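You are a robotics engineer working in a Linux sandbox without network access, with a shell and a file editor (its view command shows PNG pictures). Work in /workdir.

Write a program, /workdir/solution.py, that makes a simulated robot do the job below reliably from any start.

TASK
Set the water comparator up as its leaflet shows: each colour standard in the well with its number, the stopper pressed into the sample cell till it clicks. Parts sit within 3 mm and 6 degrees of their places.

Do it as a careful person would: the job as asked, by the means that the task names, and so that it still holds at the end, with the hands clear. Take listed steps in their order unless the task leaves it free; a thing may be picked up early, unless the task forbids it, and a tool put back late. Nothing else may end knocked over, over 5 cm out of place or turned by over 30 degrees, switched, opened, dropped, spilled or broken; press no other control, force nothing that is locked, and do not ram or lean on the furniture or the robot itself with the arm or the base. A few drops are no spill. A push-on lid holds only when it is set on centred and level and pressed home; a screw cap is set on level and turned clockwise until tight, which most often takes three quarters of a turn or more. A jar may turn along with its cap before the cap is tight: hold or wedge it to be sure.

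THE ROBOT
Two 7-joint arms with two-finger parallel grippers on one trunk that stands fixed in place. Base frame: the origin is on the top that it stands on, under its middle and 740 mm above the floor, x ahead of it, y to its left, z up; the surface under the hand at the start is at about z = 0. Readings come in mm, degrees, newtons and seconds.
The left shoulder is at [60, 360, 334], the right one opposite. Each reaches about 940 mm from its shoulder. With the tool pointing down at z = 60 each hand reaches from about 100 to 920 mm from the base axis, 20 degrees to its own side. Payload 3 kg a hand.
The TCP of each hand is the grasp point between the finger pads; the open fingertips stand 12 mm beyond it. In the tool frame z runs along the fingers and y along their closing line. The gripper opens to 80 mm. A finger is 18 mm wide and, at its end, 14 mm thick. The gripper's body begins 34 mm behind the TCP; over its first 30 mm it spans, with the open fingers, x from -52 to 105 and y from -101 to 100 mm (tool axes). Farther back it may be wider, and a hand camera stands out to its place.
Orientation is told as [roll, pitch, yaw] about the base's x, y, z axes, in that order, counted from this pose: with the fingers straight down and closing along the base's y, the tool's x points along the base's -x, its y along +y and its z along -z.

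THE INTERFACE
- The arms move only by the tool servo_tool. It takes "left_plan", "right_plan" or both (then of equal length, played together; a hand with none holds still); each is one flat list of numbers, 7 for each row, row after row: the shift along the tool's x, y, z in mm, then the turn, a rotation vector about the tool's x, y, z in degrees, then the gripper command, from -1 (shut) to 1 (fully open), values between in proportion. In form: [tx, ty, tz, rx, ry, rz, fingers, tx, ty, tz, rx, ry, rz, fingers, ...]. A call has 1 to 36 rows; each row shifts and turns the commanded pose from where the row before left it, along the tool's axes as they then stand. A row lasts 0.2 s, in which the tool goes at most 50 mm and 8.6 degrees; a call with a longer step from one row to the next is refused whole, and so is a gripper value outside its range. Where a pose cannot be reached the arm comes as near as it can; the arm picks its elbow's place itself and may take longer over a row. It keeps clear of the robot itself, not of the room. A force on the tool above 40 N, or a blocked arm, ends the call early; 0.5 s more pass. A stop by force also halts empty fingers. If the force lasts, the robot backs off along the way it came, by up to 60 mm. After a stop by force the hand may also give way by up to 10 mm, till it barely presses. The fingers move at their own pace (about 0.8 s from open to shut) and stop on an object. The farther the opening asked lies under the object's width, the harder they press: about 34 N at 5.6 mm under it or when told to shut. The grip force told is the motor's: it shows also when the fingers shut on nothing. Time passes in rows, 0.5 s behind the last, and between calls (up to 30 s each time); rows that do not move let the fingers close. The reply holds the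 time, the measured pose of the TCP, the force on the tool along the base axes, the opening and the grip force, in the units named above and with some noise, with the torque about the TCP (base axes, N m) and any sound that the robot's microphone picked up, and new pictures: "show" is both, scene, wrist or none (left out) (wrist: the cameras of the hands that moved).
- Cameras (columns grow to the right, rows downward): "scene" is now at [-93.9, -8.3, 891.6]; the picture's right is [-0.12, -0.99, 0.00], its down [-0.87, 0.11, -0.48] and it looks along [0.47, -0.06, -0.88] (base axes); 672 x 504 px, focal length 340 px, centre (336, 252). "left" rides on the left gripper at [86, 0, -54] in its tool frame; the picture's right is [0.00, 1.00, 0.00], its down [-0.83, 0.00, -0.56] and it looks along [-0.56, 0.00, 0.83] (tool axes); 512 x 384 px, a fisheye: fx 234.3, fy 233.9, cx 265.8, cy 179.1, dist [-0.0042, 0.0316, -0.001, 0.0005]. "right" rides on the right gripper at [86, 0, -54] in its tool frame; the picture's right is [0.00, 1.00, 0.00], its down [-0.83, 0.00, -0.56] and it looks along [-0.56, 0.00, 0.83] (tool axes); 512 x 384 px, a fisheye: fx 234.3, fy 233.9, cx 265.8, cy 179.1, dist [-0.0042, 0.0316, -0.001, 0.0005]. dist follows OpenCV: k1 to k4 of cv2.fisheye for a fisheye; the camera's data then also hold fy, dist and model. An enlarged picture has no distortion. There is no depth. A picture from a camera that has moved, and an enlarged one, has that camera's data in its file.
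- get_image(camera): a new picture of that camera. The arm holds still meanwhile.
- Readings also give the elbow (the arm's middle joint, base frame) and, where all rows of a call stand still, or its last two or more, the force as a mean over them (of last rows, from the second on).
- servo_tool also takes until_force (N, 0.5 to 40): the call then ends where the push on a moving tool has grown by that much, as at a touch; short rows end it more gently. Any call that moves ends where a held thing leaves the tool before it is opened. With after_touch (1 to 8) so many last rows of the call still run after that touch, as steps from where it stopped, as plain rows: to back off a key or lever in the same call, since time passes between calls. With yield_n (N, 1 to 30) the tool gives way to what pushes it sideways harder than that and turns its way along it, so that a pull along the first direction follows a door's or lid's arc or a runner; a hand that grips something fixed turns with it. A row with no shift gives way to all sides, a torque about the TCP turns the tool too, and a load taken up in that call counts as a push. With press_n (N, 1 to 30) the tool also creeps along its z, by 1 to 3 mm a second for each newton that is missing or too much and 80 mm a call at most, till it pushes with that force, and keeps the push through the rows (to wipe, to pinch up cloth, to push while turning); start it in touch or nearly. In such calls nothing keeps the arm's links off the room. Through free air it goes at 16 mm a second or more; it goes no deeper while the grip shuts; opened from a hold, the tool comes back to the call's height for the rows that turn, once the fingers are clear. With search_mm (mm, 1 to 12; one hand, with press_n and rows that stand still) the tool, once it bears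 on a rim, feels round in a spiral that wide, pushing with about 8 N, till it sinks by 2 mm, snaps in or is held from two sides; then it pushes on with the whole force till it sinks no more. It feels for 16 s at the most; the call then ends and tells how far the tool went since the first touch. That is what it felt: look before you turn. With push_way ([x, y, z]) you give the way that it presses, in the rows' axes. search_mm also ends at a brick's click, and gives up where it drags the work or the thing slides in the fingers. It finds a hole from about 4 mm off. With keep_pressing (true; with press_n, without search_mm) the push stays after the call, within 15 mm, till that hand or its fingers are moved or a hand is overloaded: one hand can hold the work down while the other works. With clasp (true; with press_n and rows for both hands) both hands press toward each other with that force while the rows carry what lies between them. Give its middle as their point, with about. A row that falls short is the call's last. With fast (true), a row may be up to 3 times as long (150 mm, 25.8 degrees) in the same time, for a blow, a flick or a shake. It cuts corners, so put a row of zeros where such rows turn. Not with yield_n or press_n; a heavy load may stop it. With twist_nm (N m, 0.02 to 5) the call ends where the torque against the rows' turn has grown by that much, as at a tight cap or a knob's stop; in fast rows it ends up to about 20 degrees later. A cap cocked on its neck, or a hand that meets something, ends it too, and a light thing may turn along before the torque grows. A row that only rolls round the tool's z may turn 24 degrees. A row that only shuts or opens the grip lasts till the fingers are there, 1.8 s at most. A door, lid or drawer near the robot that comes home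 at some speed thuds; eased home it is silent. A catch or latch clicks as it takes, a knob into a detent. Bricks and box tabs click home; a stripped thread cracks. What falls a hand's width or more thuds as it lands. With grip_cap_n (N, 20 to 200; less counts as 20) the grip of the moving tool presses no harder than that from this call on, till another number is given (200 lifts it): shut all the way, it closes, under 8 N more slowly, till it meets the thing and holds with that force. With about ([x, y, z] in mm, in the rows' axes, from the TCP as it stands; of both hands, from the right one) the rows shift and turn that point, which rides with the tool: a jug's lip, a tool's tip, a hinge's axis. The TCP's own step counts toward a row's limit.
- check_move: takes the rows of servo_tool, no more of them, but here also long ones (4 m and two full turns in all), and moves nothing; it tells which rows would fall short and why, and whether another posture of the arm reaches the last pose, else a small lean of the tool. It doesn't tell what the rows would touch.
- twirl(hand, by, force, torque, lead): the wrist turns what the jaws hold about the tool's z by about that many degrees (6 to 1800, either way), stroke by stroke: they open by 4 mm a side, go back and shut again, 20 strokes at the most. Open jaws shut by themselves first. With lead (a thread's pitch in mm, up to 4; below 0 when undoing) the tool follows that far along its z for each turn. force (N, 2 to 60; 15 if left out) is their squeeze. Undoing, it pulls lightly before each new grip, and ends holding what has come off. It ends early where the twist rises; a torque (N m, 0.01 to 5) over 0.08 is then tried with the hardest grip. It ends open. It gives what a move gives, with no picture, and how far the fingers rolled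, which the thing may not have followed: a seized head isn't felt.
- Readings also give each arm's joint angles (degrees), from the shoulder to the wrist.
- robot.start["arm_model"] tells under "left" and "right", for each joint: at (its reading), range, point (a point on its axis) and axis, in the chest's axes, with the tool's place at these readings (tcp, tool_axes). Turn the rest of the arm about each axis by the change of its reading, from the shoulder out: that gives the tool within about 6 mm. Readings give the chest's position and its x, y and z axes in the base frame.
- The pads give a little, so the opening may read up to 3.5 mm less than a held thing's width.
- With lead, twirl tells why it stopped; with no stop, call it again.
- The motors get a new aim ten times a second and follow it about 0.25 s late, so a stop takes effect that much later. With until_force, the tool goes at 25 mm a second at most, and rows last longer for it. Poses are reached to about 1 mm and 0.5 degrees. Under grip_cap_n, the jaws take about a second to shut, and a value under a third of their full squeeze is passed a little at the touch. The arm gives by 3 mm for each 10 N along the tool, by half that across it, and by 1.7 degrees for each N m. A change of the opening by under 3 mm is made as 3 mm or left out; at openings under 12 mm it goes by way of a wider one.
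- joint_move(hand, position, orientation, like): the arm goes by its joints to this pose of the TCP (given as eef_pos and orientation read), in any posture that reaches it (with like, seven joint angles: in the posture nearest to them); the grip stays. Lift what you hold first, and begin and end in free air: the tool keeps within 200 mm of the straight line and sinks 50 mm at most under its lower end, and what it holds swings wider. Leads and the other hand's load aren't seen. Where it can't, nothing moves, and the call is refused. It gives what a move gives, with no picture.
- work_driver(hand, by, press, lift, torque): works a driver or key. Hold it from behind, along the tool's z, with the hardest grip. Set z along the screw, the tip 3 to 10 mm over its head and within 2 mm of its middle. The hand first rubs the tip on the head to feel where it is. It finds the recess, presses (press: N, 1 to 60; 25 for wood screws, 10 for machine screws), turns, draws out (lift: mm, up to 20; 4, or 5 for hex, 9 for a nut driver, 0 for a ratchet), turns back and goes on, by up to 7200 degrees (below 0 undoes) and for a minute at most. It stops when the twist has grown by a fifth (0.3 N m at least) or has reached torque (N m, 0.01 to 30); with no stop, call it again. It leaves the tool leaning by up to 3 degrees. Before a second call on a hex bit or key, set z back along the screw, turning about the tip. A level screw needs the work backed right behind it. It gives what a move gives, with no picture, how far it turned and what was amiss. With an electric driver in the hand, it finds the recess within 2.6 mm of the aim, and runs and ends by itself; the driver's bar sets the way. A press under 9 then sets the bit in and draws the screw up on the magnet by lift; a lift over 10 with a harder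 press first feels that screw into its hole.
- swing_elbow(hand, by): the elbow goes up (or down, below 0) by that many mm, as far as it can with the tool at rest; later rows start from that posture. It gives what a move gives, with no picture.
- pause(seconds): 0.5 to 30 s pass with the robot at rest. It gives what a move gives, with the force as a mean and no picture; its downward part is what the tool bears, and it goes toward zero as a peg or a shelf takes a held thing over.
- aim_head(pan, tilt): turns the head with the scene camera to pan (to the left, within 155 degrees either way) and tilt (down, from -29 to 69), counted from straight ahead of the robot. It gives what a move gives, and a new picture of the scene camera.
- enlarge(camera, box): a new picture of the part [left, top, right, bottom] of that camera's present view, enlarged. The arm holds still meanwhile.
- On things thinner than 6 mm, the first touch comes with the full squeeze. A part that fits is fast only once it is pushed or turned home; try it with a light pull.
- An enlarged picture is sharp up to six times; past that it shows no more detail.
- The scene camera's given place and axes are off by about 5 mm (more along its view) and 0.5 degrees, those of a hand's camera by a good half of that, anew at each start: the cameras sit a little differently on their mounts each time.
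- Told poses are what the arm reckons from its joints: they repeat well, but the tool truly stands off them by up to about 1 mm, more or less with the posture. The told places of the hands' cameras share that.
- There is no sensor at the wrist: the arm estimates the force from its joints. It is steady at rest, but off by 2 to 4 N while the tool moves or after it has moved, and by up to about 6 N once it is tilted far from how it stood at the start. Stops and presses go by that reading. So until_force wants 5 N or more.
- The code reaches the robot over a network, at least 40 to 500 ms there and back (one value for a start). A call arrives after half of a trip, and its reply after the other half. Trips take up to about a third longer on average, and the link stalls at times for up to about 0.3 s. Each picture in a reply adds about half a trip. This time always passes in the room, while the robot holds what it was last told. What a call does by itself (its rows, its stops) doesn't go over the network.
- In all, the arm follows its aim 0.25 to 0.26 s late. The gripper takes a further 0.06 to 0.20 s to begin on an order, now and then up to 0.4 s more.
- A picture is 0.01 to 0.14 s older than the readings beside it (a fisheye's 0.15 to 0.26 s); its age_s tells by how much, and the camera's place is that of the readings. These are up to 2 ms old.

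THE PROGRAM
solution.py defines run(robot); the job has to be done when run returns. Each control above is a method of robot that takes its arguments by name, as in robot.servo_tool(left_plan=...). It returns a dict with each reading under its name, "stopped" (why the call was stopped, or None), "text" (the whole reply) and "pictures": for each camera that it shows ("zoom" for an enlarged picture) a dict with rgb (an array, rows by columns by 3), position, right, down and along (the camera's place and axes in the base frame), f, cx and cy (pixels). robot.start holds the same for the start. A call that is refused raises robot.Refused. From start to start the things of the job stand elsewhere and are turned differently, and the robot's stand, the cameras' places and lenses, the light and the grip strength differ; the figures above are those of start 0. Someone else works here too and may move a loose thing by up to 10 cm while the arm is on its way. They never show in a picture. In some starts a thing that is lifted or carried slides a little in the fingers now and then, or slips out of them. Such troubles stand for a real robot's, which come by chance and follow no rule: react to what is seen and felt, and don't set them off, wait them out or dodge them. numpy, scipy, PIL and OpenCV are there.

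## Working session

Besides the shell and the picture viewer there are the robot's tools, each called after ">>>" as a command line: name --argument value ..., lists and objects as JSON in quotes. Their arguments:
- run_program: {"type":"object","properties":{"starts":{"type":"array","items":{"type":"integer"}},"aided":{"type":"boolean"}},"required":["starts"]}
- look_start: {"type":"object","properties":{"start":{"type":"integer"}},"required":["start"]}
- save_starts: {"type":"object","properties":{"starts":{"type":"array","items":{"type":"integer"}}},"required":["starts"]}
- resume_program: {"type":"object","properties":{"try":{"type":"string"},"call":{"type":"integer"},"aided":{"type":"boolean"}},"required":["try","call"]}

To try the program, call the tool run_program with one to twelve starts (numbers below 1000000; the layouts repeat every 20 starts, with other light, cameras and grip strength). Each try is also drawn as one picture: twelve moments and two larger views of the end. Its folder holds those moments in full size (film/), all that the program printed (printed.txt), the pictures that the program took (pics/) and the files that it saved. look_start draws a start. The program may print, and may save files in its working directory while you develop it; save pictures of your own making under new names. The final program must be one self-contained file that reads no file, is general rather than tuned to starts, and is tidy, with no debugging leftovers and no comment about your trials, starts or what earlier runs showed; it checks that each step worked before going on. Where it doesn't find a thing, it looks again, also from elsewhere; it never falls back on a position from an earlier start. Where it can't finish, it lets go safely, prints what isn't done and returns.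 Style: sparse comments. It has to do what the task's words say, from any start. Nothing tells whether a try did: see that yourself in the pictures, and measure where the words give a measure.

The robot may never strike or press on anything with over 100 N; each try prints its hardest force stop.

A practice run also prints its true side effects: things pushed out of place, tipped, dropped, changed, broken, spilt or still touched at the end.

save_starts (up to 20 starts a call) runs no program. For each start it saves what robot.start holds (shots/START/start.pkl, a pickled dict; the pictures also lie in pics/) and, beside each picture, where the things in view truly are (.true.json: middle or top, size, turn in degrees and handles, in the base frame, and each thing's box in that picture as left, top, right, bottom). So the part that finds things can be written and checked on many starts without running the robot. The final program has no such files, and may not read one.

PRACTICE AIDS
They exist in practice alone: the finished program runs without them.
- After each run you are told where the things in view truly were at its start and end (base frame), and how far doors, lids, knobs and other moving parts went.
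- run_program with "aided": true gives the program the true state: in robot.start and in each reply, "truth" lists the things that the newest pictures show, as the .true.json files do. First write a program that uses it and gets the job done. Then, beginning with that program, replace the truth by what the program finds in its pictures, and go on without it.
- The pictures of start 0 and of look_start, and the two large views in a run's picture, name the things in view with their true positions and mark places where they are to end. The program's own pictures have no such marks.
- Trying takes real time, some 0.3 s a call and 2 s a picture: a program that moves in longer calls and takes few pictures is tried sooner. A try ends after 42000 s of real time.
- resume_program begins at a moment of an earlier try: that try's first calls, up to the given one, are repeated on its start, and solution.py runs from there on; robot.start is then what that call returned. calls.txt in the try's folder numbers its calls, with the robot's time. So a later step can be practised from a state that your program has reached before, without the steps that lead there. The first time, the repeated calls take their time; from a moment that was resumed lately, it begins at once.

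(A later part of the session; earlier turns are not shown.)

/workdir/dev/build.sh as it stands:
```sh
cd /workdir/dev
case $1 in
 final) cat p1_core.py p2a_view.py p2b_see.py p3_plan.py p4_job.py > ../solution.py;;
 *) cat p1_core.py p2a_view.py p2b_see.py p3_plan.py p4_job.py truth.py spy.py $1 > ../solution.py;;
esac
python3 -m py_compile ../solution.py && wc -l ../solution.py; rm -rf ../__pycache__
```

```bash
cd /workdir; cat dev/p1_core.py
```

```text
"""Sets up the water comparator in the leaflet's order: cell, stopper, six standards, screen."""
from contextlib import suppress
from dataclasses import dataclass
from functools import lru_cache
from itertools import islice, product

import cv2
import numpy as np
from scipy.optimize import least_squares
from scipy.spatial.transform import Rotation

norm = np.linalg.norm
inv = np.linalg.inv
UP = np.array([0.0, 0.0, 1.0])
DOWN = np.diag([-1.0, 1.0, -1.0])

BOARD_TOP, RACK_TOP, BLOCK_TOP = 12.0, 36.0, 52.0
WELL_DEPTH = 28.0
SLOT_X = 40.5
CAMERA = np.array([86.0, 0.0, -54.0])
HOVER = 45.0
PARK = 135.0
MEETING = (480.0, 0.0, 330.0)
WHITE, BOARD_BLUE = (None, 0, 0), (208, 25, 0.2)


class Trouble(Exception):
    """A step did not work out."""


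class DeadEnd(Trouble):
    """There is no use in trying again right now."""


@dataclass(frozen=True)
class Part:
    """A part's frame lies in the middle of its foot, with z along its height.

    seat is that point in the block's frame (mouth of the sample well, x to the slot).
    colour is a hue, how far it may stray, and the saturation that it has at least.
    """
    name: str
    radius: float
    height: float
    grip_height: float
    seat: tuple
    colour: tuple = WHITE
    length: float = 0.0


CELL = Part('sample cell', 12.0, 62.0, 53.0, (0, 0, -WELL_DEPTH))
STOPPER = Part('stopper', 12.0, 19.0, 20.5, (0, 0, 26.0), (3, 12, 0.35))
STANDARDS = tuple(
    Part(f'{name} standard', 8.0, 74.0, 68.0, (0, y, -WELL_DEPTH), colour)
    for name, y, colour in (('orange', 116, (22, 11, 0.45)), ('yellow', 79, (48, 14, 0.45)),
                            ('green', 42, (115, 32, 0.28)), ('teal', -42, (176, 17, 0.3)),
                            ('blue', -79, (229, 14, 0.35)), ('purple', -116, (280, 30, 0.22))))
SCREEN = Part('opal screen', 2.0, 70.0, 67.0, (SLOT_X, 0, -WELL_DEPTH), length=200.0)
PARTS = (CELL, STOPPER, *STANDARDS, SCREEN)
SEEN = {part: 0.7 if part is SCREEN else 0.52 for part in PARTS}


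# ---------------------------------------------------------------- geometry

def unit(v):
    return v / (norm(v, axis=-1, keepdims=True) + 1e-12)


def wrap(degrees):
    return (degrees + 180) % 360 - 180


def turn(yaw=0.0, pitch=0.0, roll=0.0):
    return Rotation.from_euler('xyz', [roll, pitch, yaw], degrees=True).as_matrix()


def frame(place=(0, 0, 0), axes=np.eye(3)):
    pose = np.eye(4)
    pose[:3, :3], pose[:3, 3] = axes, place
    return pose


def tool_frame(place, yaw=0.0, pitch=0.0, roll=0.0):
    return frame(place, turn(yaw, pitch, roll) @ DOWN)


def axis_frame(foot, axis, side):
    side = unit(side - axis * (side @ axis))
    return frame(foot, np.column_stack([np.cross(side, axis), side, axis]))


def shifted(pose, by):
    return frame(pose[:3, 3] + by, pose[:3, :3])


def spun(pose, degrees):
    return frame(pose[:3, 3], turn(degrees) @ pose[:3, :3])


def above(tool, rise):
    """The tool drawn back upward, keeping what lies between the fingers between them."""
    return shifted(tool, rise * unit(UP - tool[:3, 1] * tool[2, 1]))


def gap(a, b):
    return norm(a[:3, 3] - b[:3, 3])


def carried(pose, points):
    return np.asarray(points, float) @ pose[:3, :3].T + pose[:3, 3]


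def heading(pose):
    return np.degrees(np.arctan2(-pose[0, 1], pose[1, 1]))


def lean(pose):
    return np.degrees(np.arccos(np.clip(pose[2, 2], -1, 1)))


def angle_between(a, b):
    return np.degrees(Rotation.from_matrix(a[:3, :3].T @ b[:3, :3]).magnitude())


def middle(part, pose):
    return carried(pose, (0, 0, part.height / 2))


def alike(a, b, within):
    return gap(a, b) < within and a[:3, 2] @ b[:3, 2] > 0.98


def follow(part, before, after):
    """The shift and turn on the bench that take a part from one pose to the other."""
    yaw = 0.0
    if part.length or 15 < lean(before) < 165:
        a, b = (pose[:2, 0 if part.length else 2] @ (1, 1j) for pose in (before, after))
        yaw = (np.degrees(np.angle(b / a)) + 90) % 180 - 90
    return frame(middle(part, after), turn(yaw)) @ frame(-middle(part, before))


def grid(low, high, step):
    """Points of the plane z = 0, laid out as a picture."""
    x, y = (np.arange(a, b + step / 2, step) for a, b in zip(low, high))
    return np.stack(np.meshgrid(x, y, [0.0], indexing='ij'), -1)[:, :, 0]


def box_skin(low, high, step):
    spans = [np.linspace(a, b, int(np.ceil((b - a) / step)) + 1) for a, b in zip(low, high)]
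    points = np.stack(np.meshgrid(*spans), -1).reshape(-1, 3)
    return points[(np.isclose(points, low) | np.isclose(points, high)).any(1)]


@lru_cache(None)
def hand_skin(opening):
    """Points on the hand, in the tool's frame."""
    w = opening / 2
    shank = box_skin((-10, w + 6, -34), (10, w + 14, -5), 4)
    shank[:, 1] += np.interp(shank[:, 2], (-23, -5), (13, 0))
    finger = np.vstack([box_skin((-9, w, -6), (9, w + 14, 12), 4), shank])
    body = [((-15, -98, -44), (15, 98, -34), 7), ((-22, -102, -70), (22, 102, -44), 9),
            ((-30, -102, -112), (30, 102, -70), 14), ((-52, -17, -82), (-28, 17, -44), 7),
            ((72, -15, -82), (108, 15, -46), 7), ((25, -8, -105), (75, 8, -68), 9),
            ((-46, -60, -180), (46, 60, -112), 18), ((-60, -60, -280), (60, 60, -180), 24)]
    return np.vstack([finger, finger * (1, -1, 1)] + [box_skin(*b) for b in body])


@lru_cache(None)
def part_skin(part):
    if part.length:
        half = part.length / 2
        return box_skin((-half, -part.radius, 0), (half, part.radius, part.height), 7)
    a, z = np.meshgrid(np.linspace(0, 2 * np.pi, 13)[1:], np.linspace(0, part.height, 11))
    return np.stack([part.radius * np.cos(a), part.radius * np.sin(a), z], -1).reshape(-1, 3)


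def resting(part, tilt, yaw=0.0):
    """The pose of a part that leans by that much, with its middle over the origin and its lowest point at z = 0."""
    pose = frame(axes=turn(yaw, 0, tilt) if part.length else turn(yaw, tilt)) @ frame((0, 0, -part.height / 2))
    return shifted(pose, -carried(pose, part_skin(part))[:, 2].min() * UP)


def box(pose, low, high):
    back, mid, half = inv(pose), np.add(low, high) / 2, np.subtract(high, low) / 2

    def distance(points):
        d = np.abs(carried(back, points) - mid) - half
        return norm(np.maximum(d, 0), axis=1) + np.minimum(d.max(1), 0)
    return distance


def rod(pose, radius, height):
    back = inv(pose)

    def distance(points):
        p = carried(back, points)
        side = np.hypot(p[:, 0], p[:, 1]) - radius
        end = np.abs(p[:, 2] - height / 2) - height / 2
        return np.hypot(np.maximum(side, 0), np.maximum(end, 0)) + np.minimum(np.maximum(side, end), 0)
    return distance


def solid(part, pose):
    if part.length:
        half = part.length / 2
        return box(pose, (-half, -part.radius, 0), (half, part.radius, part.height))
    return rod(pose, part.radius, part.height)


def clearance(points, solids):
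    return min(float(distance(points).min()) for distance in solids)


def unhidden(eye, points, solids):
    steps = np.concatenate([np.arange(1, 40, 2.5), np.arange(40, 130, 3)])
    rays = points[:, None] + unit(eye - points)[:, None] * steps[:, None]
    free = np.ones(len(points), bool)
    for distance in solids:
        free &= distance(rays.reshape(-1, 3)).reshape(len(points), -1).min(1) > -0.5
    return free


class Bench:
    """Where things were last seen. The board's frame lies in the middle of its underside."""

    def __init__(self):
        self.board = self.block = self.leaflet = None
        self.parts = {}

    def seat(self, part):
        return self.block @ frame(part.seat, turn(90 if part.length else 0))

    def seated(self, part):
        return part in self.parts and alike(self.parts[part], self.seat(part), 6)

    def sockets(self, part):
        """The poses in which a part can stand in a holder or a hole."""
        if part is SCREEN:
            caught = [self.seat(part) @ frame((-2 * end, 0, WELL_DEPTH / 2), turn(0, 8 * end)) for end in (1, -1)]
            return [self.board @ frame((95, -200, BOARD_TOP), turn(90)), self.seat(part), *caught]
        if part not in STANDARDS:
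            return [self.seat(part)]
        holes = [self.board @ frame((x, y, BOARD_TOP)) for x in (-55, 20) for y in (199, 247, 295)]
        return holes + [self.seat(standard) for standard in STANDARDS]

    def ground(self):
        return [lambda points: points[:, 2], box(self.board, (-130, -350, 0), (130, 350, BOARD_TOP))]

    def fixtures(self):
        solids = [box(self.block, (-34, -137, -40), (54, 137, 0)),
                  box(self.board, (-75, 175, 0), (40, 319, RACK_TOP)),
                  box(self.leaflet, (0, -215, 0), (150, 215, 308))]
        return solids + [box(self.board, (84, y - 12, 0), (106, y + 12, 30)) for y in (-140, -260)]

    def obstacles(self, but=()):
        return self.fixtures() + [solid(p, pose) for p, pose in self.parts.items() if p not in but]

    def blinds(self, part):
        """What can hide a part."""
        return self.ground() + self.obstacles(but=(part, CELL))

    def exposed(self, part, pose, eye):
        """The share of a part's upper half that can be seen from there."""
        points = carried(pose, part_skin(part))
        return unhidden(eye, points[points[:, 2] >= np.median(points[:, 2])], self.blinds(part)).mean()

    def around(self, place, reach, step=3):
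        centre = carried(inv(self.board), place)[:2]
        return self.places(centre - reach, centre + reach, step)

    def places(self, low, high, step):
        """A grid over a stretch of the board's frame, on whatever carries a thing there."""
        points = carried(self.board, grid(low, high, step).reshape(-1, 3))
        points[:, 2] = self.floor(points)
        return points

    def underside(self, part, pose):
        return carried(pose, part_skin(part))[:, 2].min()

    def levels(self, part, pose):
        """The pose on each level that may carry a part which is seen about there."""
        if any(alike(pose, socket, 6) for socket in self.sockets(part)):
            return [pose]
        heights = np.unique(self.floor(middle(part, pose) + grid((-10, -10), (10, 10), 10).reshape(-1, 3)))
        return [shifted(pose, (height - self.underside(part, pose)) * UP) for height in heights]

    def carries(self, part, pose):
        """Whether a part could rest like this: on something, and not in it."""
        core = carried(pose, (part_skin(part) - (0, 0, part.height / 2)) * 0.6 + (0, 0, part.height / 2))
        under = self.floor(core).max()
        return abs(under - self.underside(part, pose)) < 4

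    def floor(self, points):
        """The height of whatever carries a thing at these places."""
        points = np.atleast_2d(points)
        height = np.zeros(len(points))
        for pose, low, high, top in ((self.board, (-130, -350), (130, 350), BOARD_TOP),
                                     (self.board, (-75, 175), (40, 319), RACK_TOP),
                                     (self.block, (-32, -135), (52, 135), BLOCK_TOP)):
            p = carried(inv(pose), points)[:, :2]
            height[((p > low) & (p < high)).all(1)] = top
        return height


# ---------------------------------------------------------------- arms

class Link:
    """The robot's controls, with the newest readings and what was heard."""

    def __init__(self, robot):
        self.robot, self.now, self.sounds = robot, robot.start, []

    def __call__(self, control, **arguments):
        try:
            reply = getattr(self.robot, control)(**arguments)
        except self.robot.Refused as refusal:
            raise Trouble(f'{control} was refused: {refusal}') from refusal
        if 'left_eef_pos' in reply:
            self.now = reply
        self.sounds += [line for line in reply['text'].splitlines() if line.startswith('heard')]
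        return reply


class Arm:
    def __init__(self, link, side):
        self.link, self.side = link, side
        self.sign = 1 if side == 'left' else -1
        start = link.robot.start
        model = start['arm_model'][side]
        chest = frame(start['chest position'], np.array(start['chest axes']).T)
        self.zero = np.radians(model['at'])
        self.limits = np.array(model['range'])
        self.pivots = carried(chest, model['point'])
        self.axes = unit(np.array(model['axis']) @ chest[:3, :3].T)
        self.home = chest @ frame(model['tcp'], Rotation.from_matrix(np.array(model['tool_axes']).T).as_matrix())
        self.shoulder = self.pivots[0]
        self.fingers = 1.0
        self.load = None

    def read(self, name):
        return self.link.now[f'{self.side}_{name}']

    @property
    def pose(self):
        roll, pitch, yaw = self.read('orientation')
        return tool_frame(self.read('eef_pos'), yaw, pitch, roll)

    @property
    def opening(self):
        return self.read('grip_width')

    @property
    def parked(self):
        return self.bearing(self.pose[:3, 3]) * self.sign > PARK - 5 and self.pose[2, 3] > 330

    def bearing(self, place):
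        d = np.asarray(place) - self.shoulder
        return np.degrees(np.arctan2(d[..., 1], d[..., 0]))

    def aloft(self, bearing):
        return tool_frame(self.shoulder * (1, 1, 0) + turn(bearing) @ (420, 0, 350), bearing)

    def angles(self, pose):
        """Yaw, pitch and roll, with the yaw unwrapped into the last joint's range."""
        roll, pitch, yaw = Rotation.from_matrix(pose[:3, :3] @ DOWN).as_euler('xyz', degrees=True)
        mid = self.bearing(pose[:3, 3] - 200 * pose[:3, 2]) - 45 * self.sign
        return np.array([mid + wrap(yaw - mid), pitch, roll])

    def chain(self, q):
        rot, off = np.tile(np.eye(3), (len(q), 1, 1)), np.zeros((len(q), 3))
        pivots, axes = [], []
        for pivot, axis, angle in zip(self.pivots, self.axes, (q - self.zero).T):
            pivots.append(rot @ pivot + off)
            axes.append(rot @ axis)
            rot = rot @ Rotation.from_rotvec(np.outer(angle, axis)).as_matrix()
            off = pivots[-1] - rot @ pivot
        return rot @ self.home[:3, 3] + off, rot @ self.home[:3, :3], np.stack(pivots, 1), np.stack(axes, 1)

    def postures(self, poses):
        """Elbow-up joint angles for these tool poses, whether they reach, and the joints' places."""
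        poses = np.asarray(poses)
        bearing = self.bearing(poses[:, :3, 3] - 200 * poses[:, :3, 2])
        yaw = np.array([self.angles(pose)[0] for pose in poses])
        q = np.tile([0.0, 0, 0, 120, 0, 60, 0], (len(poses), 1))
        q[:, 0], q[:, 6] = -self.sign * bearing, self.sign * (yaw - bearing)
        q, free = np.radians(q), [0, 1, 3, 4, 5, 6]
        for _ in range(25):
            place, rot, pivots, axes = self.chain(q)
            twist = Rotation.from_matrix(poses[:, :3, :3] @ rot.transpose(0, 2, 1)).as_rotvec()
            miss = np.hstack([(poses[:, :3, 3] - place) / 300, twist])
            rates = np.concatenate([np.cross(axes, place[:, None] - pivots) / 300, axes], 2)[:, free]
            step = np.linalg.solve(rates @ rates.transpose(0, 2, 1) + 0.002 * np.eye(6), rates @ miss[..., None])
            q[:, free] += np.clip(step[..., 0], -0.4, 0.4)
        return np.degrees(q), norm(miss, axis=1) < 0.005, pivots

    def strain(self, poses, room):
        """0 for tool poses that the arm takes easily, more near its limits, inf beyond them."""
        q, reached, pivots = self.postures(poses)
        spare = np.minimum(q - self.limits[:, 0], self.limits[:, 1] - q)
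        spare[:, 3] = np.minimum(spare[:, 3], q[:, 3] - 34)
        spare[:, 4] = 130 - np.abs(q[:, 4])
        from_other = norm((pivots[:, 4:] - self.shoulder * (1, -1, 1))[..., :2], axis=2).min(1)
        spare = np.column_stack([spare, (from_other - 180) / 3])
        cost = (np.maximum(0, 1 - spare / 22) ** 2).sum(1) * 8
        from_room = np.min([distance(pivots[:, 4]) for distance in room], 0)
        return np.where(reached & (spare.min(1) > 5) & (from_room > 85), cost, np.inf)

    def body(self):
        foot = frame((*self.shoulder[:2], 0))
        return [rod(foot, 105, 200), rod(shifted(foot, 200 * UP), 120, 220)]

    def skin(self):
        points = hand_skin(round(max(self.opening, 40 * (self.fingers + 1))))
        if self.load is None:
            return points
        return np.vstack([points, carried(self.load.hold, part_skin(self.load.part))])

    def line(self, start, end, step, swing=7.0):
        """Poses from start to end, eased at both ends and bowed away from the shoulder."""
        a, b = self.angles(start), self.angles(end)
        p, q = start[:3, 3], end[:3, 3]
        t = np.linspace(0, 1, 50)[:, None]
        places, angles = p + t * (q - p), a + t * (b - a)
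        out = (places - self.shoulder) * (1, 1, 0)
        reach = norm(out, axis=1, keepdims=True)
        places += unit(out) * np.maximum(0, np.minimum(380, reach[0] + t * (reach[-1] - reach[0])) - reach)
        effort = np.maximum(norm(np.diff(places, axis=0), axis=1) / step, norm(b - a) / 49 / swing)
        effort = np.concatenate([[0], np.cumsum(effort)])
        if effort[-1] < 1:
            return [end]
        pace = np.cumsum([0.4] + [1] * int(np.ceil(effort[-1])) + [0.4])
        marks = pace / pace[-1] * effort[-1]
        samples = np.column_stack([np.interp(marks, effort, c) for c in np.hstack([places, angles]).T])
        return [tool_frame(s[:3], *s[3:]) for s in samples]

    def rows(self, poses):
        rows, last = [], self.pose
        for pose in poses:
            step = inv(last) @ pose
            spin = Rotation.from_matrix(step[:3, :3]).as_rotvec(degrees=True)
            rows += [float(v) for v in (*step[:3, 3], *spin, self.fingers)]
            last = pose
        return rows

    def play(self, poses, show='none', **options):
        """Runs through the poses and gives the last reply. Only a guarded move may end at a touch."""
        while True:
            batch, poses = poses[:36], poses[36:]
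            reply = self.link('servo_tool', **{f'{self.side}_plan': self.rows(batch)},
                              show='none' if poses else show, **options)
            if self.load and self.opening < max(self.load.width - 5, 1.5):
                part, self.load = self.load.part, None
                raise Trouble(f'the {part.name} slipped out of the fingers')
            if reply['stopped'] and not options:
                raise Trouble(f'the {self.side} arm was stopped')
            if reply['stopped']:
                return reply
            if not options and (gap(self.pose, batch[-1]) > 14 or angle_between(self.pose, batch[-1]) > 5):
                raise Trouble(f'the {self.side} arm fell short')
            if not poses:
                return reply

    def move(self, *ends, step=35.0, rest=0, **options):
        poses, last = [], self.pose
        for end in ends:
            poses += self.line(last, end, step)
            last = end
        return self.play(poses + [last] * rest, **options)

    def feel(self, stages, force):
        """Goes straight down by each (distance, step) until something resists. Tells whether it did."""
        drops = np.cumsum(np.concatenate([np.full(int(np.ceil(d / step)), d / np.ceil(d / step))
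                                          for d, step in stages if d > 0]))
        return bool(self.play([shifted(self.pose, -d * UP) for d in drops], until_force=force)['stopped'])

    def grip(self, opening):
        """Sets the fingers. The jolt of meeting a part may stop them short, so they get another go."""
        self.fingers = opening / 40 - 1
        if self.play([self.pose], until_force=40)['stopped']:
            self.play([self.pose], until_force=40)

    def lift_elbow(self):
        if abs(self.read('joint angles')[2]) > 25:
            self.link('swing_elbow', hand=self.side, by=150)

    def reaches(self, *ends):
        poses = [pose for a, b in zip((self.pose, *ends), ends) for pose in self.line(a, b, 400, 60)[1:] or [b]]
        return 'fall short' not in self.link('check_move', **{f'{self.side}_plan': self.rows(poses[:36])})['text']
```

```bash
cd /workdir; sh dev/build.sh; cat dev/p4_job.py
```

```text
1859 ../solution.py


# ---------------------------------------------------------------- looking

def best(scored):
    return max(scored, key=lambda pair: pair[1], default=(None, -1))


class Eyes:
    """Keeps the bench up to date from the three cameras."""

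    def __init__(self, link, bench):
        self.link, self.bench = link, bench
        self.mounts, self.head_fix, self.hints = {}, np.eye(4), {}

    def calibrate(self, arm):
        """Takes the camera's pose from the better of two looks at the open fingers."""
        picture = self.link('get_image', camera=arm.side)['pictures'][arm.side]
        mount, fit = fit_pads(View(picture), arm.pose, arm.opening)
        if fit > self.mounts.get(arm, (None, -1))[1]:
            self.mounts[arm] = mount, fit

    def hand(self, arm, reply=None):
        reply = reply or self.link('get_image', camera=arm.side)
        return View(reply['pictures'][arm.side], arm.pose @ self.mounts[arm][0])

    def head(self, picture):
        return View(picture, self.head_fix @ told_pose(picture))

    def whole(self):
        return self.head(self.link('get_image', camera='scene')['pictures']['scene'])

    def enlarged(self, whole, points):
        uv = np.clip(whole.pixels(points), 0, whole.size)
        corners = [int(v) for v in (*uv.min(0), *uv.max(0))]
        return self.head(self.link('enlarge', camera='scene', box=corners)['pictures']['zoom'])

    def overview(self):
        """Finds the board, the block and the leaflet, and gives a sharp view of the bench from above."""
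        for pan, tilt in ((0, 62), (35, 52), (-35, 52)):
            whole = self.head(self.link('aim_head', pan=pan, tilt=tilt)['pictures']['scene'])
            board = find_board(whole)
            if board is None:
                continue
            tiles = [carried(board, grid((-260, y - 195), (190, y + 195), 30).reshape(-1, 3)) for y in (-350, 350, 0)]
            span = np.vstack(tiles)[:, :2]
            view = top_view([whole] + [self.enlarged(whole, tile) for tile in tiles], span.min(0), span.max(0), 0.75)
            board = fit_board(view, board)
            block = fit_block(view, board @ frame((-43, 0, BLOCK_TOP)), 115, range(-36, 37, 3))
            leaflet = fit_leaflet(whole, board)
            if block is not None and leaflet is not None:
                self.bench.board, self.bench.block, self.bench.leaflet = board, block, leaflet
                return view
        raise Trouble('the comparator is not in sight')

    def block(self, view):
        """Updates the block's pose from a hand's camera."""
        block = fit_block(view, self.bench.block)
        if block is None:
            block = fit_block(view, self.bench.block, 110, range(-30, 31, 3))
        if block is None:
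            raise Trouble('the labels on the block are not in sight')
        step = block @ inv(self.bench.block)
        for part, pose in self.bench.parts.items():
            if self.bench.seated(part):
                self.bench.parts[part] = step @ pose
        self.bench.block = block

    def fits(self, views, part, guesses, reach):
        """The best pose of a resting part near each guess, with its score; one in a socket is favoured."""
        solids, sockets = self.bench.blinds(part), self.bench.sockets(part)
        found = []
        for guess in guesses:
            pose, fit = fit_part(views, part, guess, on_floor(part, guess, reach), solids, stiffness=0.003)
            if any(alike(pose, socket, 6) for socket in sockets):
                fit += 0.08
            elif not self.bench.carries(part, pose):
                fit -= 0.2
            found.append((pose, fit))
        return found

    def search(self, view, part, places, guess=None):
        """Fits of a part near the guess; failing those, in its sockets and then over these places."""
        found = self.fits([view], part, [] if guess is None else self.bench.levels(part, guess), 4)
        if best(found)[1] < 0.85:
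            found += self.fits([view], part, [s for s in self.bench.sockets(part) if view.shows(middle(part, s))], 2.5)
        places = places[view.shows(places)]
        if len(places) and (best(found)[1] < 0.85 or lean(best(found)[0]) > 10):
            guesses = candidates([view], part, places[::3] if part.length else places, 10)
            found += self.fits([view], part, [pose for guess in guesses for pose in self.bench.levels(part, guess)], 3)
        return found

    def note(self, part, found):
        """Takes the best of these fits for the part's pose if it is good, and keeps all as hints."""
        self.hints[part] = found
        pose, fit = best(found)
        if fit > SEEN[part]:
            self.bench.parts[part] = pose
        return fit > SEEN[part]

    def study(self, views, part, place):
        """The pose of a part near a place that best fits several views, however it lies or leans, and its score."""
        reach, step = (63, 9) if part.length else (32, 4)
        near = self.bench.around(place, reach, step)
        places = np.vstack([near * (1, 1, 0) + level * UP for level in np.unique(near[:, 2])])
        guesses = [pose for pose in self.bench.sockets(part) if norm(middle(part, pose) - place) < 2 * reach]
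        found = self.fits(views, part, guesses + candidates(views, part, places, 5), step)
        solids = self.bench.blinds(part)
        free = [fit_part(views, part, guess, any_way(part), solids, stiffness=0.003)
                for guess in [pose for pose, _ in found] + candidates(views, part, places, 4, leaning=True)]
        if free:
            pose, fit = fit_part(views, part, best(free)[0], any_way(part) / 2, solids, stiffness=0.003)
            found.append((pose, fit - 0.15))
        pose, fit = best(found)
        return pose, fit - 0.3 * (len(views) < 2)

    def close_up(self, view, part):
        """Updates an upright part's pose from close by, also if it has been moved."""
        guess = self.bench.parts.pop(part)
        if not self.note(part, self.search(view, part, self.bench.around(middle(part, guess), 130), guess)):
            raise Trouble(f'the {part.name} is not where it was seen')
        pose = self.bench.parts[part]
        if part.length and alike(pose, guess, 15):
            # Seen edge on, the screen doesn't show where its ends are.
            self.bench.parts[part] = pose @ frame((carried(inv(pose), guess[:3, 3])[0], 0, 0))

    def still_there(self, view, part):
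        """False if the picture should show the part where it was last seen, and doesn't."""
        pose = self.bench.parts[part]
        if self.bench.exposed(part, pose, view.eye) < 0.75:
            return True
        return fit_part([view], part, pose, on_floor(part, pose, 1.5), self.bench.blinds(part), stiffness=0.003)[1] > 0.33

    def in_hand(self, view, plan):
        """Updates how a part sits in the fingers. It can slide down and turn between the pads."""
        tool, hidden = plan.arm.pose, []
        held = tool @ plan.hold
        ways = np.zeros((5, 6))
        ways[0, :3], ways[1, :3], ways[2, 3:], ways[3, :3], ways[4, 3:] = UP, tool[:3, 0], tool[:3, 1], tool[:3, 1], UP
        spread = np.array([2.0, 0.5, 1.2, 0.3])
        if plan.part.length:
            spread = np.array([1.0, 3.0, 1.2, 0.8, 0.3])
            hidden = [box(held @ frame((-55 * plan.far_end, 0, 0)), (-100, -20, -20), (100, 20, 100))]
        for doubt in (np.ones(5), np.array([2.5, 3, 8, 1, 1])):
            scaled = (ways * doubt[:, None])[:len(spread)] * spread[:, None]
            pose, fit = fit_part([view], plan.part, held, scaled, hidden, tool[:3, 3], 0.012)
            if fit > 0.6:
                break
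        if fit > 0.4:
            hold = inv(tool) @ pose
            flat = (1, 0 if plan.part.length else 1, 1)
            plan.hold = axis_frame(hold[:3, 3] * flat, unit(hold[:3, 2] * flat), plan.hold[:3, 1])


# ---------------------------------------------------------------- the job

class Job:
    def __init__(self, robot):
        self.link, self.bench = Link(robot), Bench()
        self.arms = [Arm(self.link, side) for side in ('left', 'right')]
        self.planner, self.eyes = Planner(self.arms, self.bench), Eyes(self.link, self.bench)
        self.done, self.handled = set(), set()

    def swing(self, arm, bearing):
        """Takes the empty hand high round its shoulder. Going by the joints keeps the elbow on top."""
        start = arm.bearing(arm.pose[:3, 3])
        bearings = np.linspace(start, bearing, int(abs(bearing - start) // 65) + 2)
        ring = [arm.aloft(b) for b in bearings]
        if gap(arm.pose, ring[0]) > 20:
            arm.move(shifted(arm.pose, max(0, 165 - arm.pose[2, 3]) * UP), step=25)
            arm.fingers = 1.0
            arm.move(ring[0], step=45)
            arm.lift_elbow()
        for pose, joints in zip(ring[1:], arm.postures(ring[1:])[0]):
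            self.link('joint_move', hand=arm.side, position=pose[:3, 3].tolist(),
                      orientation=[0.0, 0.0, float(heading(pose))], like=joints.tolist())

    def park(self, arm):
        if arm.load is not None:
            arm.feel([(arm.pose[2, 3], 4)], 6)
            self.let_go(arm.load)
        if not arm.parked:
            self.swing(arm, PARK * arm.sign)

    def go(self, arm, goal, step=35.0, rest=2, **options):
        return arm.move(*self.planner.route(arm, goal), step=step, rest=rest, **options)

    def visit(self, poses):
        """Brings the open hand that has it easiest to one of the poses, the first rather; gives it and its view."""
        costs = [(strain + 0.2 * rank + 2 * arm.parked, arm, poses[rank]) for arm in self.arms if poses
                 for rank, strain in enumerate(arm.strain(poses, self.planner.room())) if np.isfinite(strain)]
        for _, arm, pose in sorted(costs, key=lambda c: c[0])[:6]:
            self.clear_for(arm)
            if arm.reaches(pose):
                arm.fingers = 1.0
                return arm, self.eyes.hand(arm, self.go(arm, pose, show='wrist'))
        raise Trouble('neither hand gets there')

    def other(self, arm):
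        return self.arms[arm is self.arms[0]]

    def clear_for(self, arm):
        self.park(self.other(arm))
        if arm.parked:
            self.swing(arm, -50 * arm.sign)
        arm.lift_elbow()

    def begin(self):
        """Calibrates the hands' cameras on their fingers, and the head's on the block as a hand sees it."""
        for arm in self.arms:
            self.eyes.calibrate(arm)
            self.park(arm)
            self.eyes.calibrate(arm)
        view = self.eyes.overview()
        told = self.bench.block
        over = shifted(told, 110 * UP)
        _, near = self.visit([tool_frame(carried(over, (0, y, 0)), heading(told)) for y in (0, -60, 60)])
        self.eyes.block(near)
        if gap(told, self.bench.block) < 30:
            fix = self.bench.block @ inv(told)
            self.eyes.head_fix, view.pose = fix @ self.eyes.head_fix, fix @ view.pose
            self.bench.board = fit_board(view, frame((fix @ self.bench.board)[:3, 3] * (1, 1, 0), turn(heading(self.bench.board))))
            self.bench.leaflet = fix @ self.bench.leaflet
        self.take_stock(view)

    def take_stock(self, view):
        places = self.bench.places((-250, -520), (140, 520), 4)
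        for part in reversed(PARTS):
            self.bench.parts.pop(part, None)
            if part is CELL and self.bench.seated(STOPPER):
                self.bench.parts[part] = self.bench.seat(part)
            else:
                self.eyes.note(part, self.eyes.search(view, part, places))
        self.done = {part for part in self.done if self.bench.seated(part)}

    def survey(self):
        for arm in self.arms:
            self.park(arm)
        self.take_stock(self.eyes.overview())

    def views(self, stations, count):
        """Views from the first stations that a hand gets to. A station is a choice of poses."""
        views = []
        for poses in stations:
            if len(views) < count:
                with suppress(Trouble):
                    views.append(self.visit(poses)[1])
        return views

    def circle(self, part, place):
        """Views of a place from up to three sides."""
        def good(pose):
            in_sight = unhidden(carried(pose, CAMERA), place[None] + 8 * UP, self.bench.blinds(part))[0]
            return in_sight and self.planner.free(part, pose, 80, 14)
        over = np.append(place[:2], max(place[2], 55) + part.length / 4)
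        stances = (45, 80), (0, 100), (70, 130), (-50, 150), (140, 130)
        stations = [[tool_frame(over + turn(yaw) @ (-back, 0, up), yaw)
                     for yaw in (side, side - 15, side + 15) for back, up in stances]
                    for side in (0, -90, 90, 180, -45, 45, -135, 135)]
        return self.views((list(filter(good, poses)) for poses in stations), 3)

    def locate(self, part):
        """Makes sure of a part's pose: looks closely wherever it may be, and from lookouts for more such places."""
        bench = self.bench
        hints = self.eyes.hints.pop(part, []) + ([(bench.parts.pop(part), 2)] if part in bench.parts else [])
        lookouts = [[tool_frame(carried(bench.board, (x, y, 230)), heading(bench.board) + yaw) for x in (-50, 20)]
                    for y, yaw in ((-230, -90), (230, 90), (60, -90), (-60, 90), (-330, 0), (330, 0))]
        found, views, tried = [], [], []
        while best(found)[1] < SEEN[part] and len(tried) < 7:
            for view in views[:1]:
                hints += self.eyes.search(view, part, bench.around(view.eye, 300, 4))
            pose, fit = best(h for h in hints if all(norm(middle(part, h[0]) - place) > 30 for place in tried))
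            if lookouts and fit < 0.5:
                views = self.views([lookouts.pop(0)], 1)
            elif fit > 0.3:
                tried.append(middle(part, pose))
                views = self.circle(part, tried[-1])
                found += [self.eyes.study(views, part, tried[-1])] if views else []
            else:
                break
        if best(found)[1] < SEEN[part]:
            raise DeadEnd(f'the {part.name} is nowhere to be seen within reach')
        bench.parts[part] = best(found)[0]

    def choose(self, part):
        for plan in self.planner.moves(part, self.bench.parts[part]):
            self.clear_for(plan.arm)
            if plan.arm.reaches(*(above(pose, rise) for pose in (plan.pick, plan.place) for rise in (90, 0, 90))):
                return plan
        return None

    def take(self, plan, located):
        """Looks, reaches down, looks again and grips. False if the part isn't where the plan has it."""
        arm, part = plan.arm, plan.part
        planned = self.bench.parts[part]
        arm.fingers = plan.opening / 40 - 1
        view = self.eyes.hand(arm, self.go(arm, above(plan.pick, HOVER), show='wrist'))
        if not located:
            self.eyes.close_up(view, part)
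        if not alike(self.bench.parts[part], planned, 7) or not self.eyes.still_there(view, part):
            return False
        pick = follow(part, planned, self.bench.parts[part]) @ plan.pick
        view = self.reach_in(plan, pick)
        if lean(planned) < 10 and not self.eyes.still_there(view, part):
            arm.move(above(arm.pose, HOVER), step=12)
            return False
        arm.move(pick, rest=1)
        if plan.edgewise:
            arm.feel([(3, 0.5)], 5)
        self.close_on(plan, pick)
        del self.bench.parts[part]
        arm.move(shifted(arm.pose, 35 * UP), step=10)
        return True

    def reach_in(self, plan, pick):
        plan.arm.move(above(pick, HOVER), step=10)
        reply = plan.arm.move(pick, step=5, rest=2, until_force=8, show='wrist')
        if reply['stopped']:
            plan.arm.move(above(plan.arm.pose, HOVER), step=10)
            raise Trouble(f'the hand met something on its way to the {plan.part.name}')
        return self.eyes.hand(plan.arm, reply)

    def close_on(self, plan, pick):
        arm = plan.arm
        hold = inv(arm.pose) @ pick @ plan.hold
        arm.grip(0)
        if not -4 < arm.opening - plan.width < 2 or arm.opening < 1.5:
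            arm.grip(plan.opening)
            arm.move(above(arm.pose, HOVER), step=10)
            raise Trouble(f'the fingers missed the {plan.part.name}')
        plan.hold[[0, 2], 3] = hold[[0, 2], 3]
        arm.load = plan

    def hand_over(self, plan):
        """Passes the screen from the hand that has it by its edges to the other, which takes it by its faces."""
        giver, taker = plan.arm, self.other(plan.arm)
        meeting = frame(MEETING)
        self.swing(taker, 0)
        self.go(giver, meeting @ frame(axes=turn(0, 0, -45 * giver.sign)) @ inv(meeting) @ plan.place, step=25)
        plans = self.planner.plans(SCREEN, giver.pose @ plan.hold, self.planner.seats(SCREEN))
        onward = next((p for p in plans if p.arm is taker and abs((inv(giver.pose) @ p.pick)[0, 3]) > 92
                       and taker.reaches(above(p.pick, 90), p.pick)), None)
        try:
            if onward is None:
                raise Trouble('the other hand does not get to the screen')
            onward.opening = 40
            taker.grip(onward.opening)
            taker.move(above(onward.pick, 90), step=25)
            self.reach_in(onward, onward.pick)
            self.close_on(onward, onward.pick)
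            giver.load = None
            giver.grip(80)
            giver.move(above(giver.pose, 60), step=10)
        finally:
            empty = taker if giver.load else giver
            empty.move(empty.aloft(0))
            self.park(empty)
        return onward

    def drag_screen(self):
        """Draws the lying screen clear of what is in the fingers' way."""
        drags = self.planner.drags(self.bench.parts[SCREEN])
        shift, tools = next((drag for drag in drags if drag[1]), (None, []))
        arm, _ = self.visit([shifted(tool, 110 * UP) for tool in tools])
        arm.grip(0)
        if arm.feel([(100, 5), (24, 1)], 5):
            arm.move(shifted(arm.pose, shift), step=4, press_n=7)
        arm.move(shifted(arm.pose, 110 * UP), step=15)
        self.bench.parts[SCREEN] = shifted(self.bench.parts[SCREEN], shift)

    def poise(self, arm, goal):
        for _ in range(3):
            arm.move(goal, step=8, rest=1)
            if norm((arm.pose - goal)[:2, 3]) < 0.35:
                break

    def sight_seat(self, plan, reply):
        """Sets the plan's target and hold right from what is seen above the seat."""
        part, before = plan.part, self.bench.block
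        view = self.eyes.hand(plan.arm, reply)
        if part is SCREEN:
            self.sight_slot(plan, view)
        else:
            self.eyes.block(view)
            self.eyes.in_hand(view, plan)
        plan.target = frame(self.bench.seat(part)[:3, 3], (self.bench.block @ inv(before) @ plan.target)[:3, :3])
        if part is STOPPER and best(self.eyes.fits([view], CELL, [self.bench.seat(CELL)], 1))[1] < 0.5:
            self.done.discard(CELL)
            raise Trouble('the sample cell is not in its well')

    def sight_slot(self, plan, view):
        """The hand's camera sees the screen edge on: it tells where the slot runs, the head's where it ends."""
        whole = self.eyes.whole()
        side = self.eyes.enlarged(whole, carried(self.bench.block, box_skin((-45, -150, 0), (60, 150, 90), 300)))
        block = fit_block(side, self.bench.block, 110, range(-30, 31, 3))
        if block is None:
            raise Trouble('the labels on the block are not in sight')
        if gap(block, self.bench.block) > 6:
            self.bench.block = block
            return
        self.bench.block = fit_slot(view, self.bench.block)
        side.pose = self.bench.block @ inv(block) @ side.pose
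        self.eyes.in_hand(side, plan)

    def insert(self, plan):
        arm, part = plan.arm, plan.part
        depth = 8.0 if part is STOPPER else WELL_DEPTH
        aside = self.bench.block[:3, 0] * (-10 if part is SCREEN else 0)
        for attempt in range(5):
            for _ in range(3):
                aim = plan.place
                self.sight_seat(plan, self.go(arm, shifted(aim, aside + (depth + 16) * UP), step=25, show='wrist'))
                if gap(aim, plan.place) < 6:
                    break
            if part is SCREEN:
                down = self.slide_in(plan, (1, 2, 1, 3, 0)[attempt])
            else:
                self.poise(arm, shifted(plan.place, (depth + 4) * UP))
                down = self.press(plan) if part is STOPPER else self.sink(plan)
            if down:
                return
            arm.move(shifted(arm.pose, (depth + (25 if part is SCREEN else 10) - self.height(plan)) * UP), step=5)
        raise Trouble(f'the {part.name} does not go in')

    def height(self, plan):
        return (plan.arm.pose @ plan.hold)[2, 3] - plan.target[2, 3]

    def feel_for_hole(self, arm, force):
        down = [float(v) for v in -arm.pose[2, :3]]
        arm.play([arm.pose] * 10, press_n=force, search_mm=4, push_way=down)

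    def sink(self, plan):
        """Lowers a part into its well, slowly at the mouth and the floor. Tells whether it is down."""
        for force in (10, 16, 20):
            height = self.height(plan)
            if height > 2:
                plan.arm.feel([(min(9, height - 2), 1.5), (height - 13, 4), (8, 1)], force)
            if force == 16 and self.height(plan) > WELL_DEPTH - 4:
                self.feel_for_hole(plan.arm, 12)
        return self.height(plan) < 3.5

    def slide_in(self, plan, past):
        """The slot is barely longer than the screen: one corner dips in and finds the slot's end, then the other sinks."""
        end = plan.far_end
        corner = frame((end * SCREEN.length / 2, 0, 0))

        def tool(along, depth, tilt):
            dip = frame((end * along, 0, WELL_DEPTH - depth), turn(0, end * tilt))
            return plan.target @ corner @ dip @ inv(corner) @ inv(plan.hold)
        self.poise(plan.arm, tool(-4, -4, 4))
        marks = [(-4, -4, 4), (-4, 6, 4), (past, 6, 4), (past, 6, 0), (past / 2, 12, 0)]
        path = [tool(*mark) for a, b, rows in zip(marks, marks[1:], (7, 4, 7, 3))
                for mark in np.linspace(a, b, rows + 1)[1:]]
        if plan.arm.play(path, until_force=14)['stopped']:
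            return False
        plan.arm.feel([(self.height(plan) - 4, 3), (8, 1)], 12)
        return self.height(plan) < 6

    def press(self, plan):
        """Presses the stopper into the cell. Tells whether it clicked."""
        self.link.sounds.clear()
        plan.arm.feel([(self.height(plan) + 12, 1)], 30)
        if not self.clicked() and self.height(plan) > 3:
            plan.arm.move(shifted(plan.arm.pose, 8 * UP), step=4)
            self.feel_for_hole(plan.arm, 30)
        return self.clicked() or self.height(plan) < 3

    def clicked(self):
        return any('snap' in sound or 'click' in sound for sound in self.link.sounds)

    def let_go(self, plan):
        """Opens, draws back and looks at how the part stands."""
        arm, part = plan.arm, plan.part
        pushed = arm.read('contact_force')[2]
        if pushed > 8:
            arm.move(shifted(arm.pose, 0.25 * pushed * UP))
        self.bench.parts[part], arm.load = arm.pose @ plan.hold, None
        arm.grip(min(plan.width + 7, 80))
        return self.eyes.hand(arm, arm.move(shifted(arm.pose, HOVER * UP), step=12, rest=2, show='wrist'))

    def set_down(self, plan):
        self.go(plan.arm, shifted(plan.place, 25 * UP), step=25, rest=1)
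        plan.arm.feel([(16, 4), (18, 1.2)], 6)
        self.let_go(plan)

    def check(self, view, part):
        """Counts a part as done if the picture shows it down in its seat."""
        seat = self.bench.seat(part)
        if part is SCREEN:
            # The hand's camera sees it edge on, so the next survey is its check.
            return self.done.add(part)
        ways = [(0, 0, 4, 0, 0, 0), (0.3, 0, 0, 0, 0, 0), (0, 0.4, 0, 0, 0, 0)]
        pose, fit = fit_part([view], part, seat, ways, self.bench.blinds(part), stiffness=0.01)
        if fit < 0.4:
            raise Trouble(f'the {part.name} is not in its place')
        self.bench.parts[part] = pose
        if pose[2, 3] - seat[2, 3] < 3 and (part is not STOPPER or self.clicked()):
            self.done.add(part)

    def push_home(self, part):
        """Presses with shut fingertips on a part that stands in its seat but may not be down."""
        top = carried(self.bench.seat(part), (0, 0, part.height + 12))
        yaws = np.array([-90, 90] if part is SCREEN else [0, -20, 20]) + heading(self.bench.block)
        arm, _ = self.visit([tool_frame(top + 35 * UP, yaw, pitch) for yaw in yaws for pitch in (0, 10)])
        arm.grip(0)
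        self.link.sounds.clear()
        arm.feel([(22, 4), (26, 1)], 33 if part is STOPPER else 10)
        rest = arm.pose[2, 3] - top[2]
        arm.move(shifted(arm.pose, 45 * UP), step=10)
        if rest > 2.5:
            raise Trouble(f'the {part.name} does not go down')
        self.done.add(part)

    def advance(self, part):
        """One step toward having the part in its seat."""
        located = part in self.handled or part not in self.bench.parts or lean(self.bench.parts[part]) > 5
        self.handled.add(part)
        if located:
            self.locate(part)
        if self.bench.seated(part):
            return self.push_home(part)
        plan = self.choose(part)
        if plan is None and part is SCREEN and lean(self.bench.parts[part]) > 60:
            return self.drag_screen()
        if plan is None:
            raise (DeadEnd if located else Trouble)(f'neither hand can take the {part.name}')
        if not self.take(plan, located):
            return
        if plan.edgewise:
            plan = self.hand_over(plan)
        if gap(plan.target, self.bench.seat(part)) < 1:
            self.insert(plan)
            self.check(self.let_go(plan), part)
        else:
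            self.set_down(plan)

    def free_hands(self):
        """Stands a held part on the bench."""
        for arm in self.arms:
            plan = arm.load
            if plan is not None:
                arm.move(shifted(arm.pose, 35 * UP), step=10)
                plan.target = self.planner.refuge(plan)
                self.set_down(plan)

    def install(self, part):
        for _ in range(9):
            if part in self.done or (part is STOPPER and CELL not in self.done):
                return
            try:
                self.advance(part)
            except DeadEnd as trouble:
                return print(trouble)
            except Trouble as trouble:
                print(f'{trouble}; looking again')
                self.persist(self.free_hands)
                self.persist(self.survey)

    def persist(self, step):
        for _ in range(3):
            try:
                step()
                return True
            except Trouble as trouble:
                print(trouble)
        return False

    def run(self):
        if not self.persist(self.begin):
            return
        for _ in range(2):
            for part in PARTS:
                self.install(part)
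            self.persist(self.survey)
            if len(self.done) == len(PARTS):
                return


def run(robot):
    job = Job(robot)
    job.run()
    left = [part.name for part in PARTS if part not in job.done]
    print(f'not done: {", ".join(left)}' if left else 'the comparator is set up')
```

```bash
cd /workdir; cat dev/spy.py; cat dev/sum.sh; cat dev/truth.py
```

```text
# ---- dev instrumentation
import sys, pickle, time, traceback
np.set_printoptions(suppress=True, precision=1, linewidth=200)
_run, REC, TRUTH = run, [], {}
def _truth(part):
    t = TRUTH.get(part.name)
    return t and true_pose(part, t)
def _err(part, pose):
    T = _truth(part)
    return '' if T is None or pose is None else f'err {middle(part, pose) - middle(part, T)} ax {np.degrees(np.arccos(np.clip(pose[:3,2] @ T[:3,2], -1, 1))):.0f}'
_call = Link.__call__
def _spy(self, control, **a):
    r = _call(self, control, **a)
    self.n = getattr(self, 'n', 0) + 1
    for t in r.get('truth', []): TRUTH[t['name'].replace(' colour', '').replace('cell stopper', 'stopper')] = t
    ex = [l[:110] for l in r['text'].split('\n') if l and 'joints allow' not in l and 'stops so far' not in l and not l.startswith(('t:', 'left_', 'right_', 'chest', 'head pan'))]
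    if control in ('servo_tool', 'check_move') and (ex and ('fall short' in r['text'] or control == 'servo_tool') or 'until_force' in a or 'press_n' in a):
        s = 'left' if 'left_plan' in a else 'right'
        print(f'      #{self.n} {control}', self.now['t'], s, self.now[s + '_eef_pos'], 'F', self.now[s + '_contact_force'], 'w', self.now[s + '_grip_width'], ex or '')
    for cam, p in r.get('pictures', {}).items():
        q = {k: v for k, v in p.items() if k != 'rgb'}; q['png'] = cv2.imencode('.png', p['rgb'])[1]
        REC.append(dict(n=self.n, tag=sys._getframe(1).f_code.co_name, cam=cam, pic=q, truth=dict(TRUTH), now={k: v for k, v in self.now.items() if k.startswith(('left_', 'right_'))}))
    return r
Link.__call__ = _spy
def _wrap(cls, name, say):
    f = getattr(cls, name)
    def g(self, *a, **k):
        t0 = time.process_time(); r = f(self, *a, **k); dt = time.process_time() - t0
        s = say(self, r, *a)
        if s: print(f'  [{len(REC) - 1}]', name, s, f'({dt:.0f}s)' if dt > 3 else ''); sys.stdout.flush()
        return r
    setattr(cls, name, g)
_d = lambda part, p: 'None' if p is None else f'{middle(part, p)} lean {lean(p):.0f}'
_say = lambda part, r: f'{part.name} {_d(part, r[0])} fit {r[1]:.2f} {_err(part, r[0])}'
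_wrap(Eyes, 'search', lambda s, r, v, part, *a: (len(v.rgb) == 384 or best(r)[1] < 0.9 or lean(best(r)[0]) > 5) and _say(part, best(r)))
_wrap(Eyes, 'study', lambda s, r, v, part, place: f'{len(v)} views ' + _say(part, r))
_wrap(Eyes, 'still_there', lambda s, r, v, part: not r and 'NO')
_wrap(Job, 'circle', lambda s, r, part, place: f'{place} {len(r)} views')
_wrap(Job, 'hand_over', lambda s, p, plan: f'{p.arm.side} hold {p.hold[:3, 3]} ' + _err(SCREEN, p.arm.pose @ p.hold))
_wrap(Job, 'drag_screen', lambda s, r: _d(SCREEN, s.bench.parts[SCREEN]))
_wrap(Eyes, 'block', lambda s, r, v: f'{s.bench.block[:3, 3]} {heading(s.bench.block):.2f}')
_wrap(Eyes, 'overview', lambda s, r: f'board {s.bench.board[:2, 3]} block {s.bench.block[:3, 3]} {heading(s.bench.block):.2f}')
_wrap(Job, 'choose', lambda s, p, part: p and f'=== {part.name} w{p.width:.0f} {p.arm.side} {p.arm.angles(p.pick).round()} > {p.arm.angles(p.place)[:2].round()} slack {p.opening - p.width} to {_d(part, p.target)} #{s.link.n}')
_wrap(Job, 'check', lambda s, r, v, part: f'{part.name} {s.bench.parts[part][:3, 3] - s.bench.seat(part)[:3, 3]} done {part in s.done}')
_wrap(Job, 'sink', lambda s, r, p: f'height {s.height(p):.1f}')
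_wrap(Job, 'slide_in', lambda s, r, p, a: f'{r} height {s.height(p):.1f}')
_wrap(Job, 'clear_for', lambda s, r, a: abs(a.read('joint angles')[2]) > 20 and f'j {a.read("joint angles")}')
_wrap(Job, 'press', lambda s, r, p: f'height {s.height(p):.1f} {s.link.sounds}')
_wrap(Job, 'push_home', lambda s, r, p: f'{p.name} {s.link.sounds}')
_wrap(Job, 'take_stock', lambda s, r, v: 'missing ' + str([p.name for p in PARTS if p not in s.bench.parts]) + ' done %d' % len(s.done))
_in = Eyes.in_hand
def _in2(self, views, plan):
    h = plan.hold.copy(); _in(self, views, plan)
    print(f'  [{len(REC) - 1}] in_hand moved', (plan.hold - h)[:3, 3], f'{angle_between(h, plan.hold):.1f}deg', _err(plan.part, plan.arm.pose @ plan.hold))
Eyes.in_hand = _in2
def run(robot):
    out = sys.stdout; sys.stdout = open('log.txt', 'w')
    try: _run(robot)
    except Exception: traceback.print_exc(file=sys.stdout)
    finally:
        pickle.dump(REC, open('records.pkl', 'wb')); sys.stdout.close(); sys.stdout = out
        print(*[l for l in open('log.txt') if not l.startswith(' ')][-8:], sep='')
# usage: sh dev/sum.sh 014  -> one-line digests of a batch's logs
for d in /workdir/runs/$1_*; do
 echo "$(basename $d): picks $(grep -c '===' $d/log.txt) sinks $(grep -c 'sink height' $d/log.txt) slide $(grep 'slide_in' $d/log.txt | awk '{printf "%s/%s ", $3, $5}') press $(grep 'press height' $d/log.txt | awk '{printf "%s ", $4}') short $(grep -c 'fall short' $d/log.txt) search $(grep -c 'sank\|spiral\|felt' $d/log.txt) limit $(grep -c 'passed its limit' $d/log.txt) push $(grep -c push_home $d/log.txt) j3 $(grep -c 'clear_for' $d/log.txt) | $(grep -v '^ ' $d/log.txt | sort | uniq -c | tr -s ' ' | tr '\n' ';' | cut -c1-260)"
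done


def true_pose(part, t):
    c = np.array(t['centre'], float)
    if part.length:
        R = turn(t['yaw'], 0, t['tilt'])
    else:
        R = turn(t['yaw'], 0, t['tilt'])
    return frame(c - R[:, 2] * part.height / 2, R)


def from_truth(bench, things):
    T = {t['name'].replace(' colour', '').replace('cell stopper', 'stopper'): t for t in things}
    if 'blue parts board' in T:
        t = T['blue parts board']; bench.board = frame((*t['centre'][:2], 0), turn(t['yaw'] + 90))
    elif bench.board is None:
        bench.board = frame(np.array(T['opal screen']['centre']) * (1, 1, 0) - (95, -200, 0))
    if 'comparator block' in T:
        t = T['comparator block']; bench.block = frame((*t['centre'][:2], 52), turn(t['yaw'] + 90)) @ frame((-10, 0, 0))
    elif bench.block is None:
        bench.block = bench.board @ frame((-43, 0, 52))
    if 'comparator leaflet' in T:
        t = T['comparator leaflet']; bench.leaflet = frame((*t['centre'][:2], 0), turn(t['yaw'] + 90)) @ frame((-97, 0, 0), turn(0, 29))
    for part in PARTS:
        if part.name in T:
            bench.parts[part] = true_pose(part, T[part.name])
    return T
```

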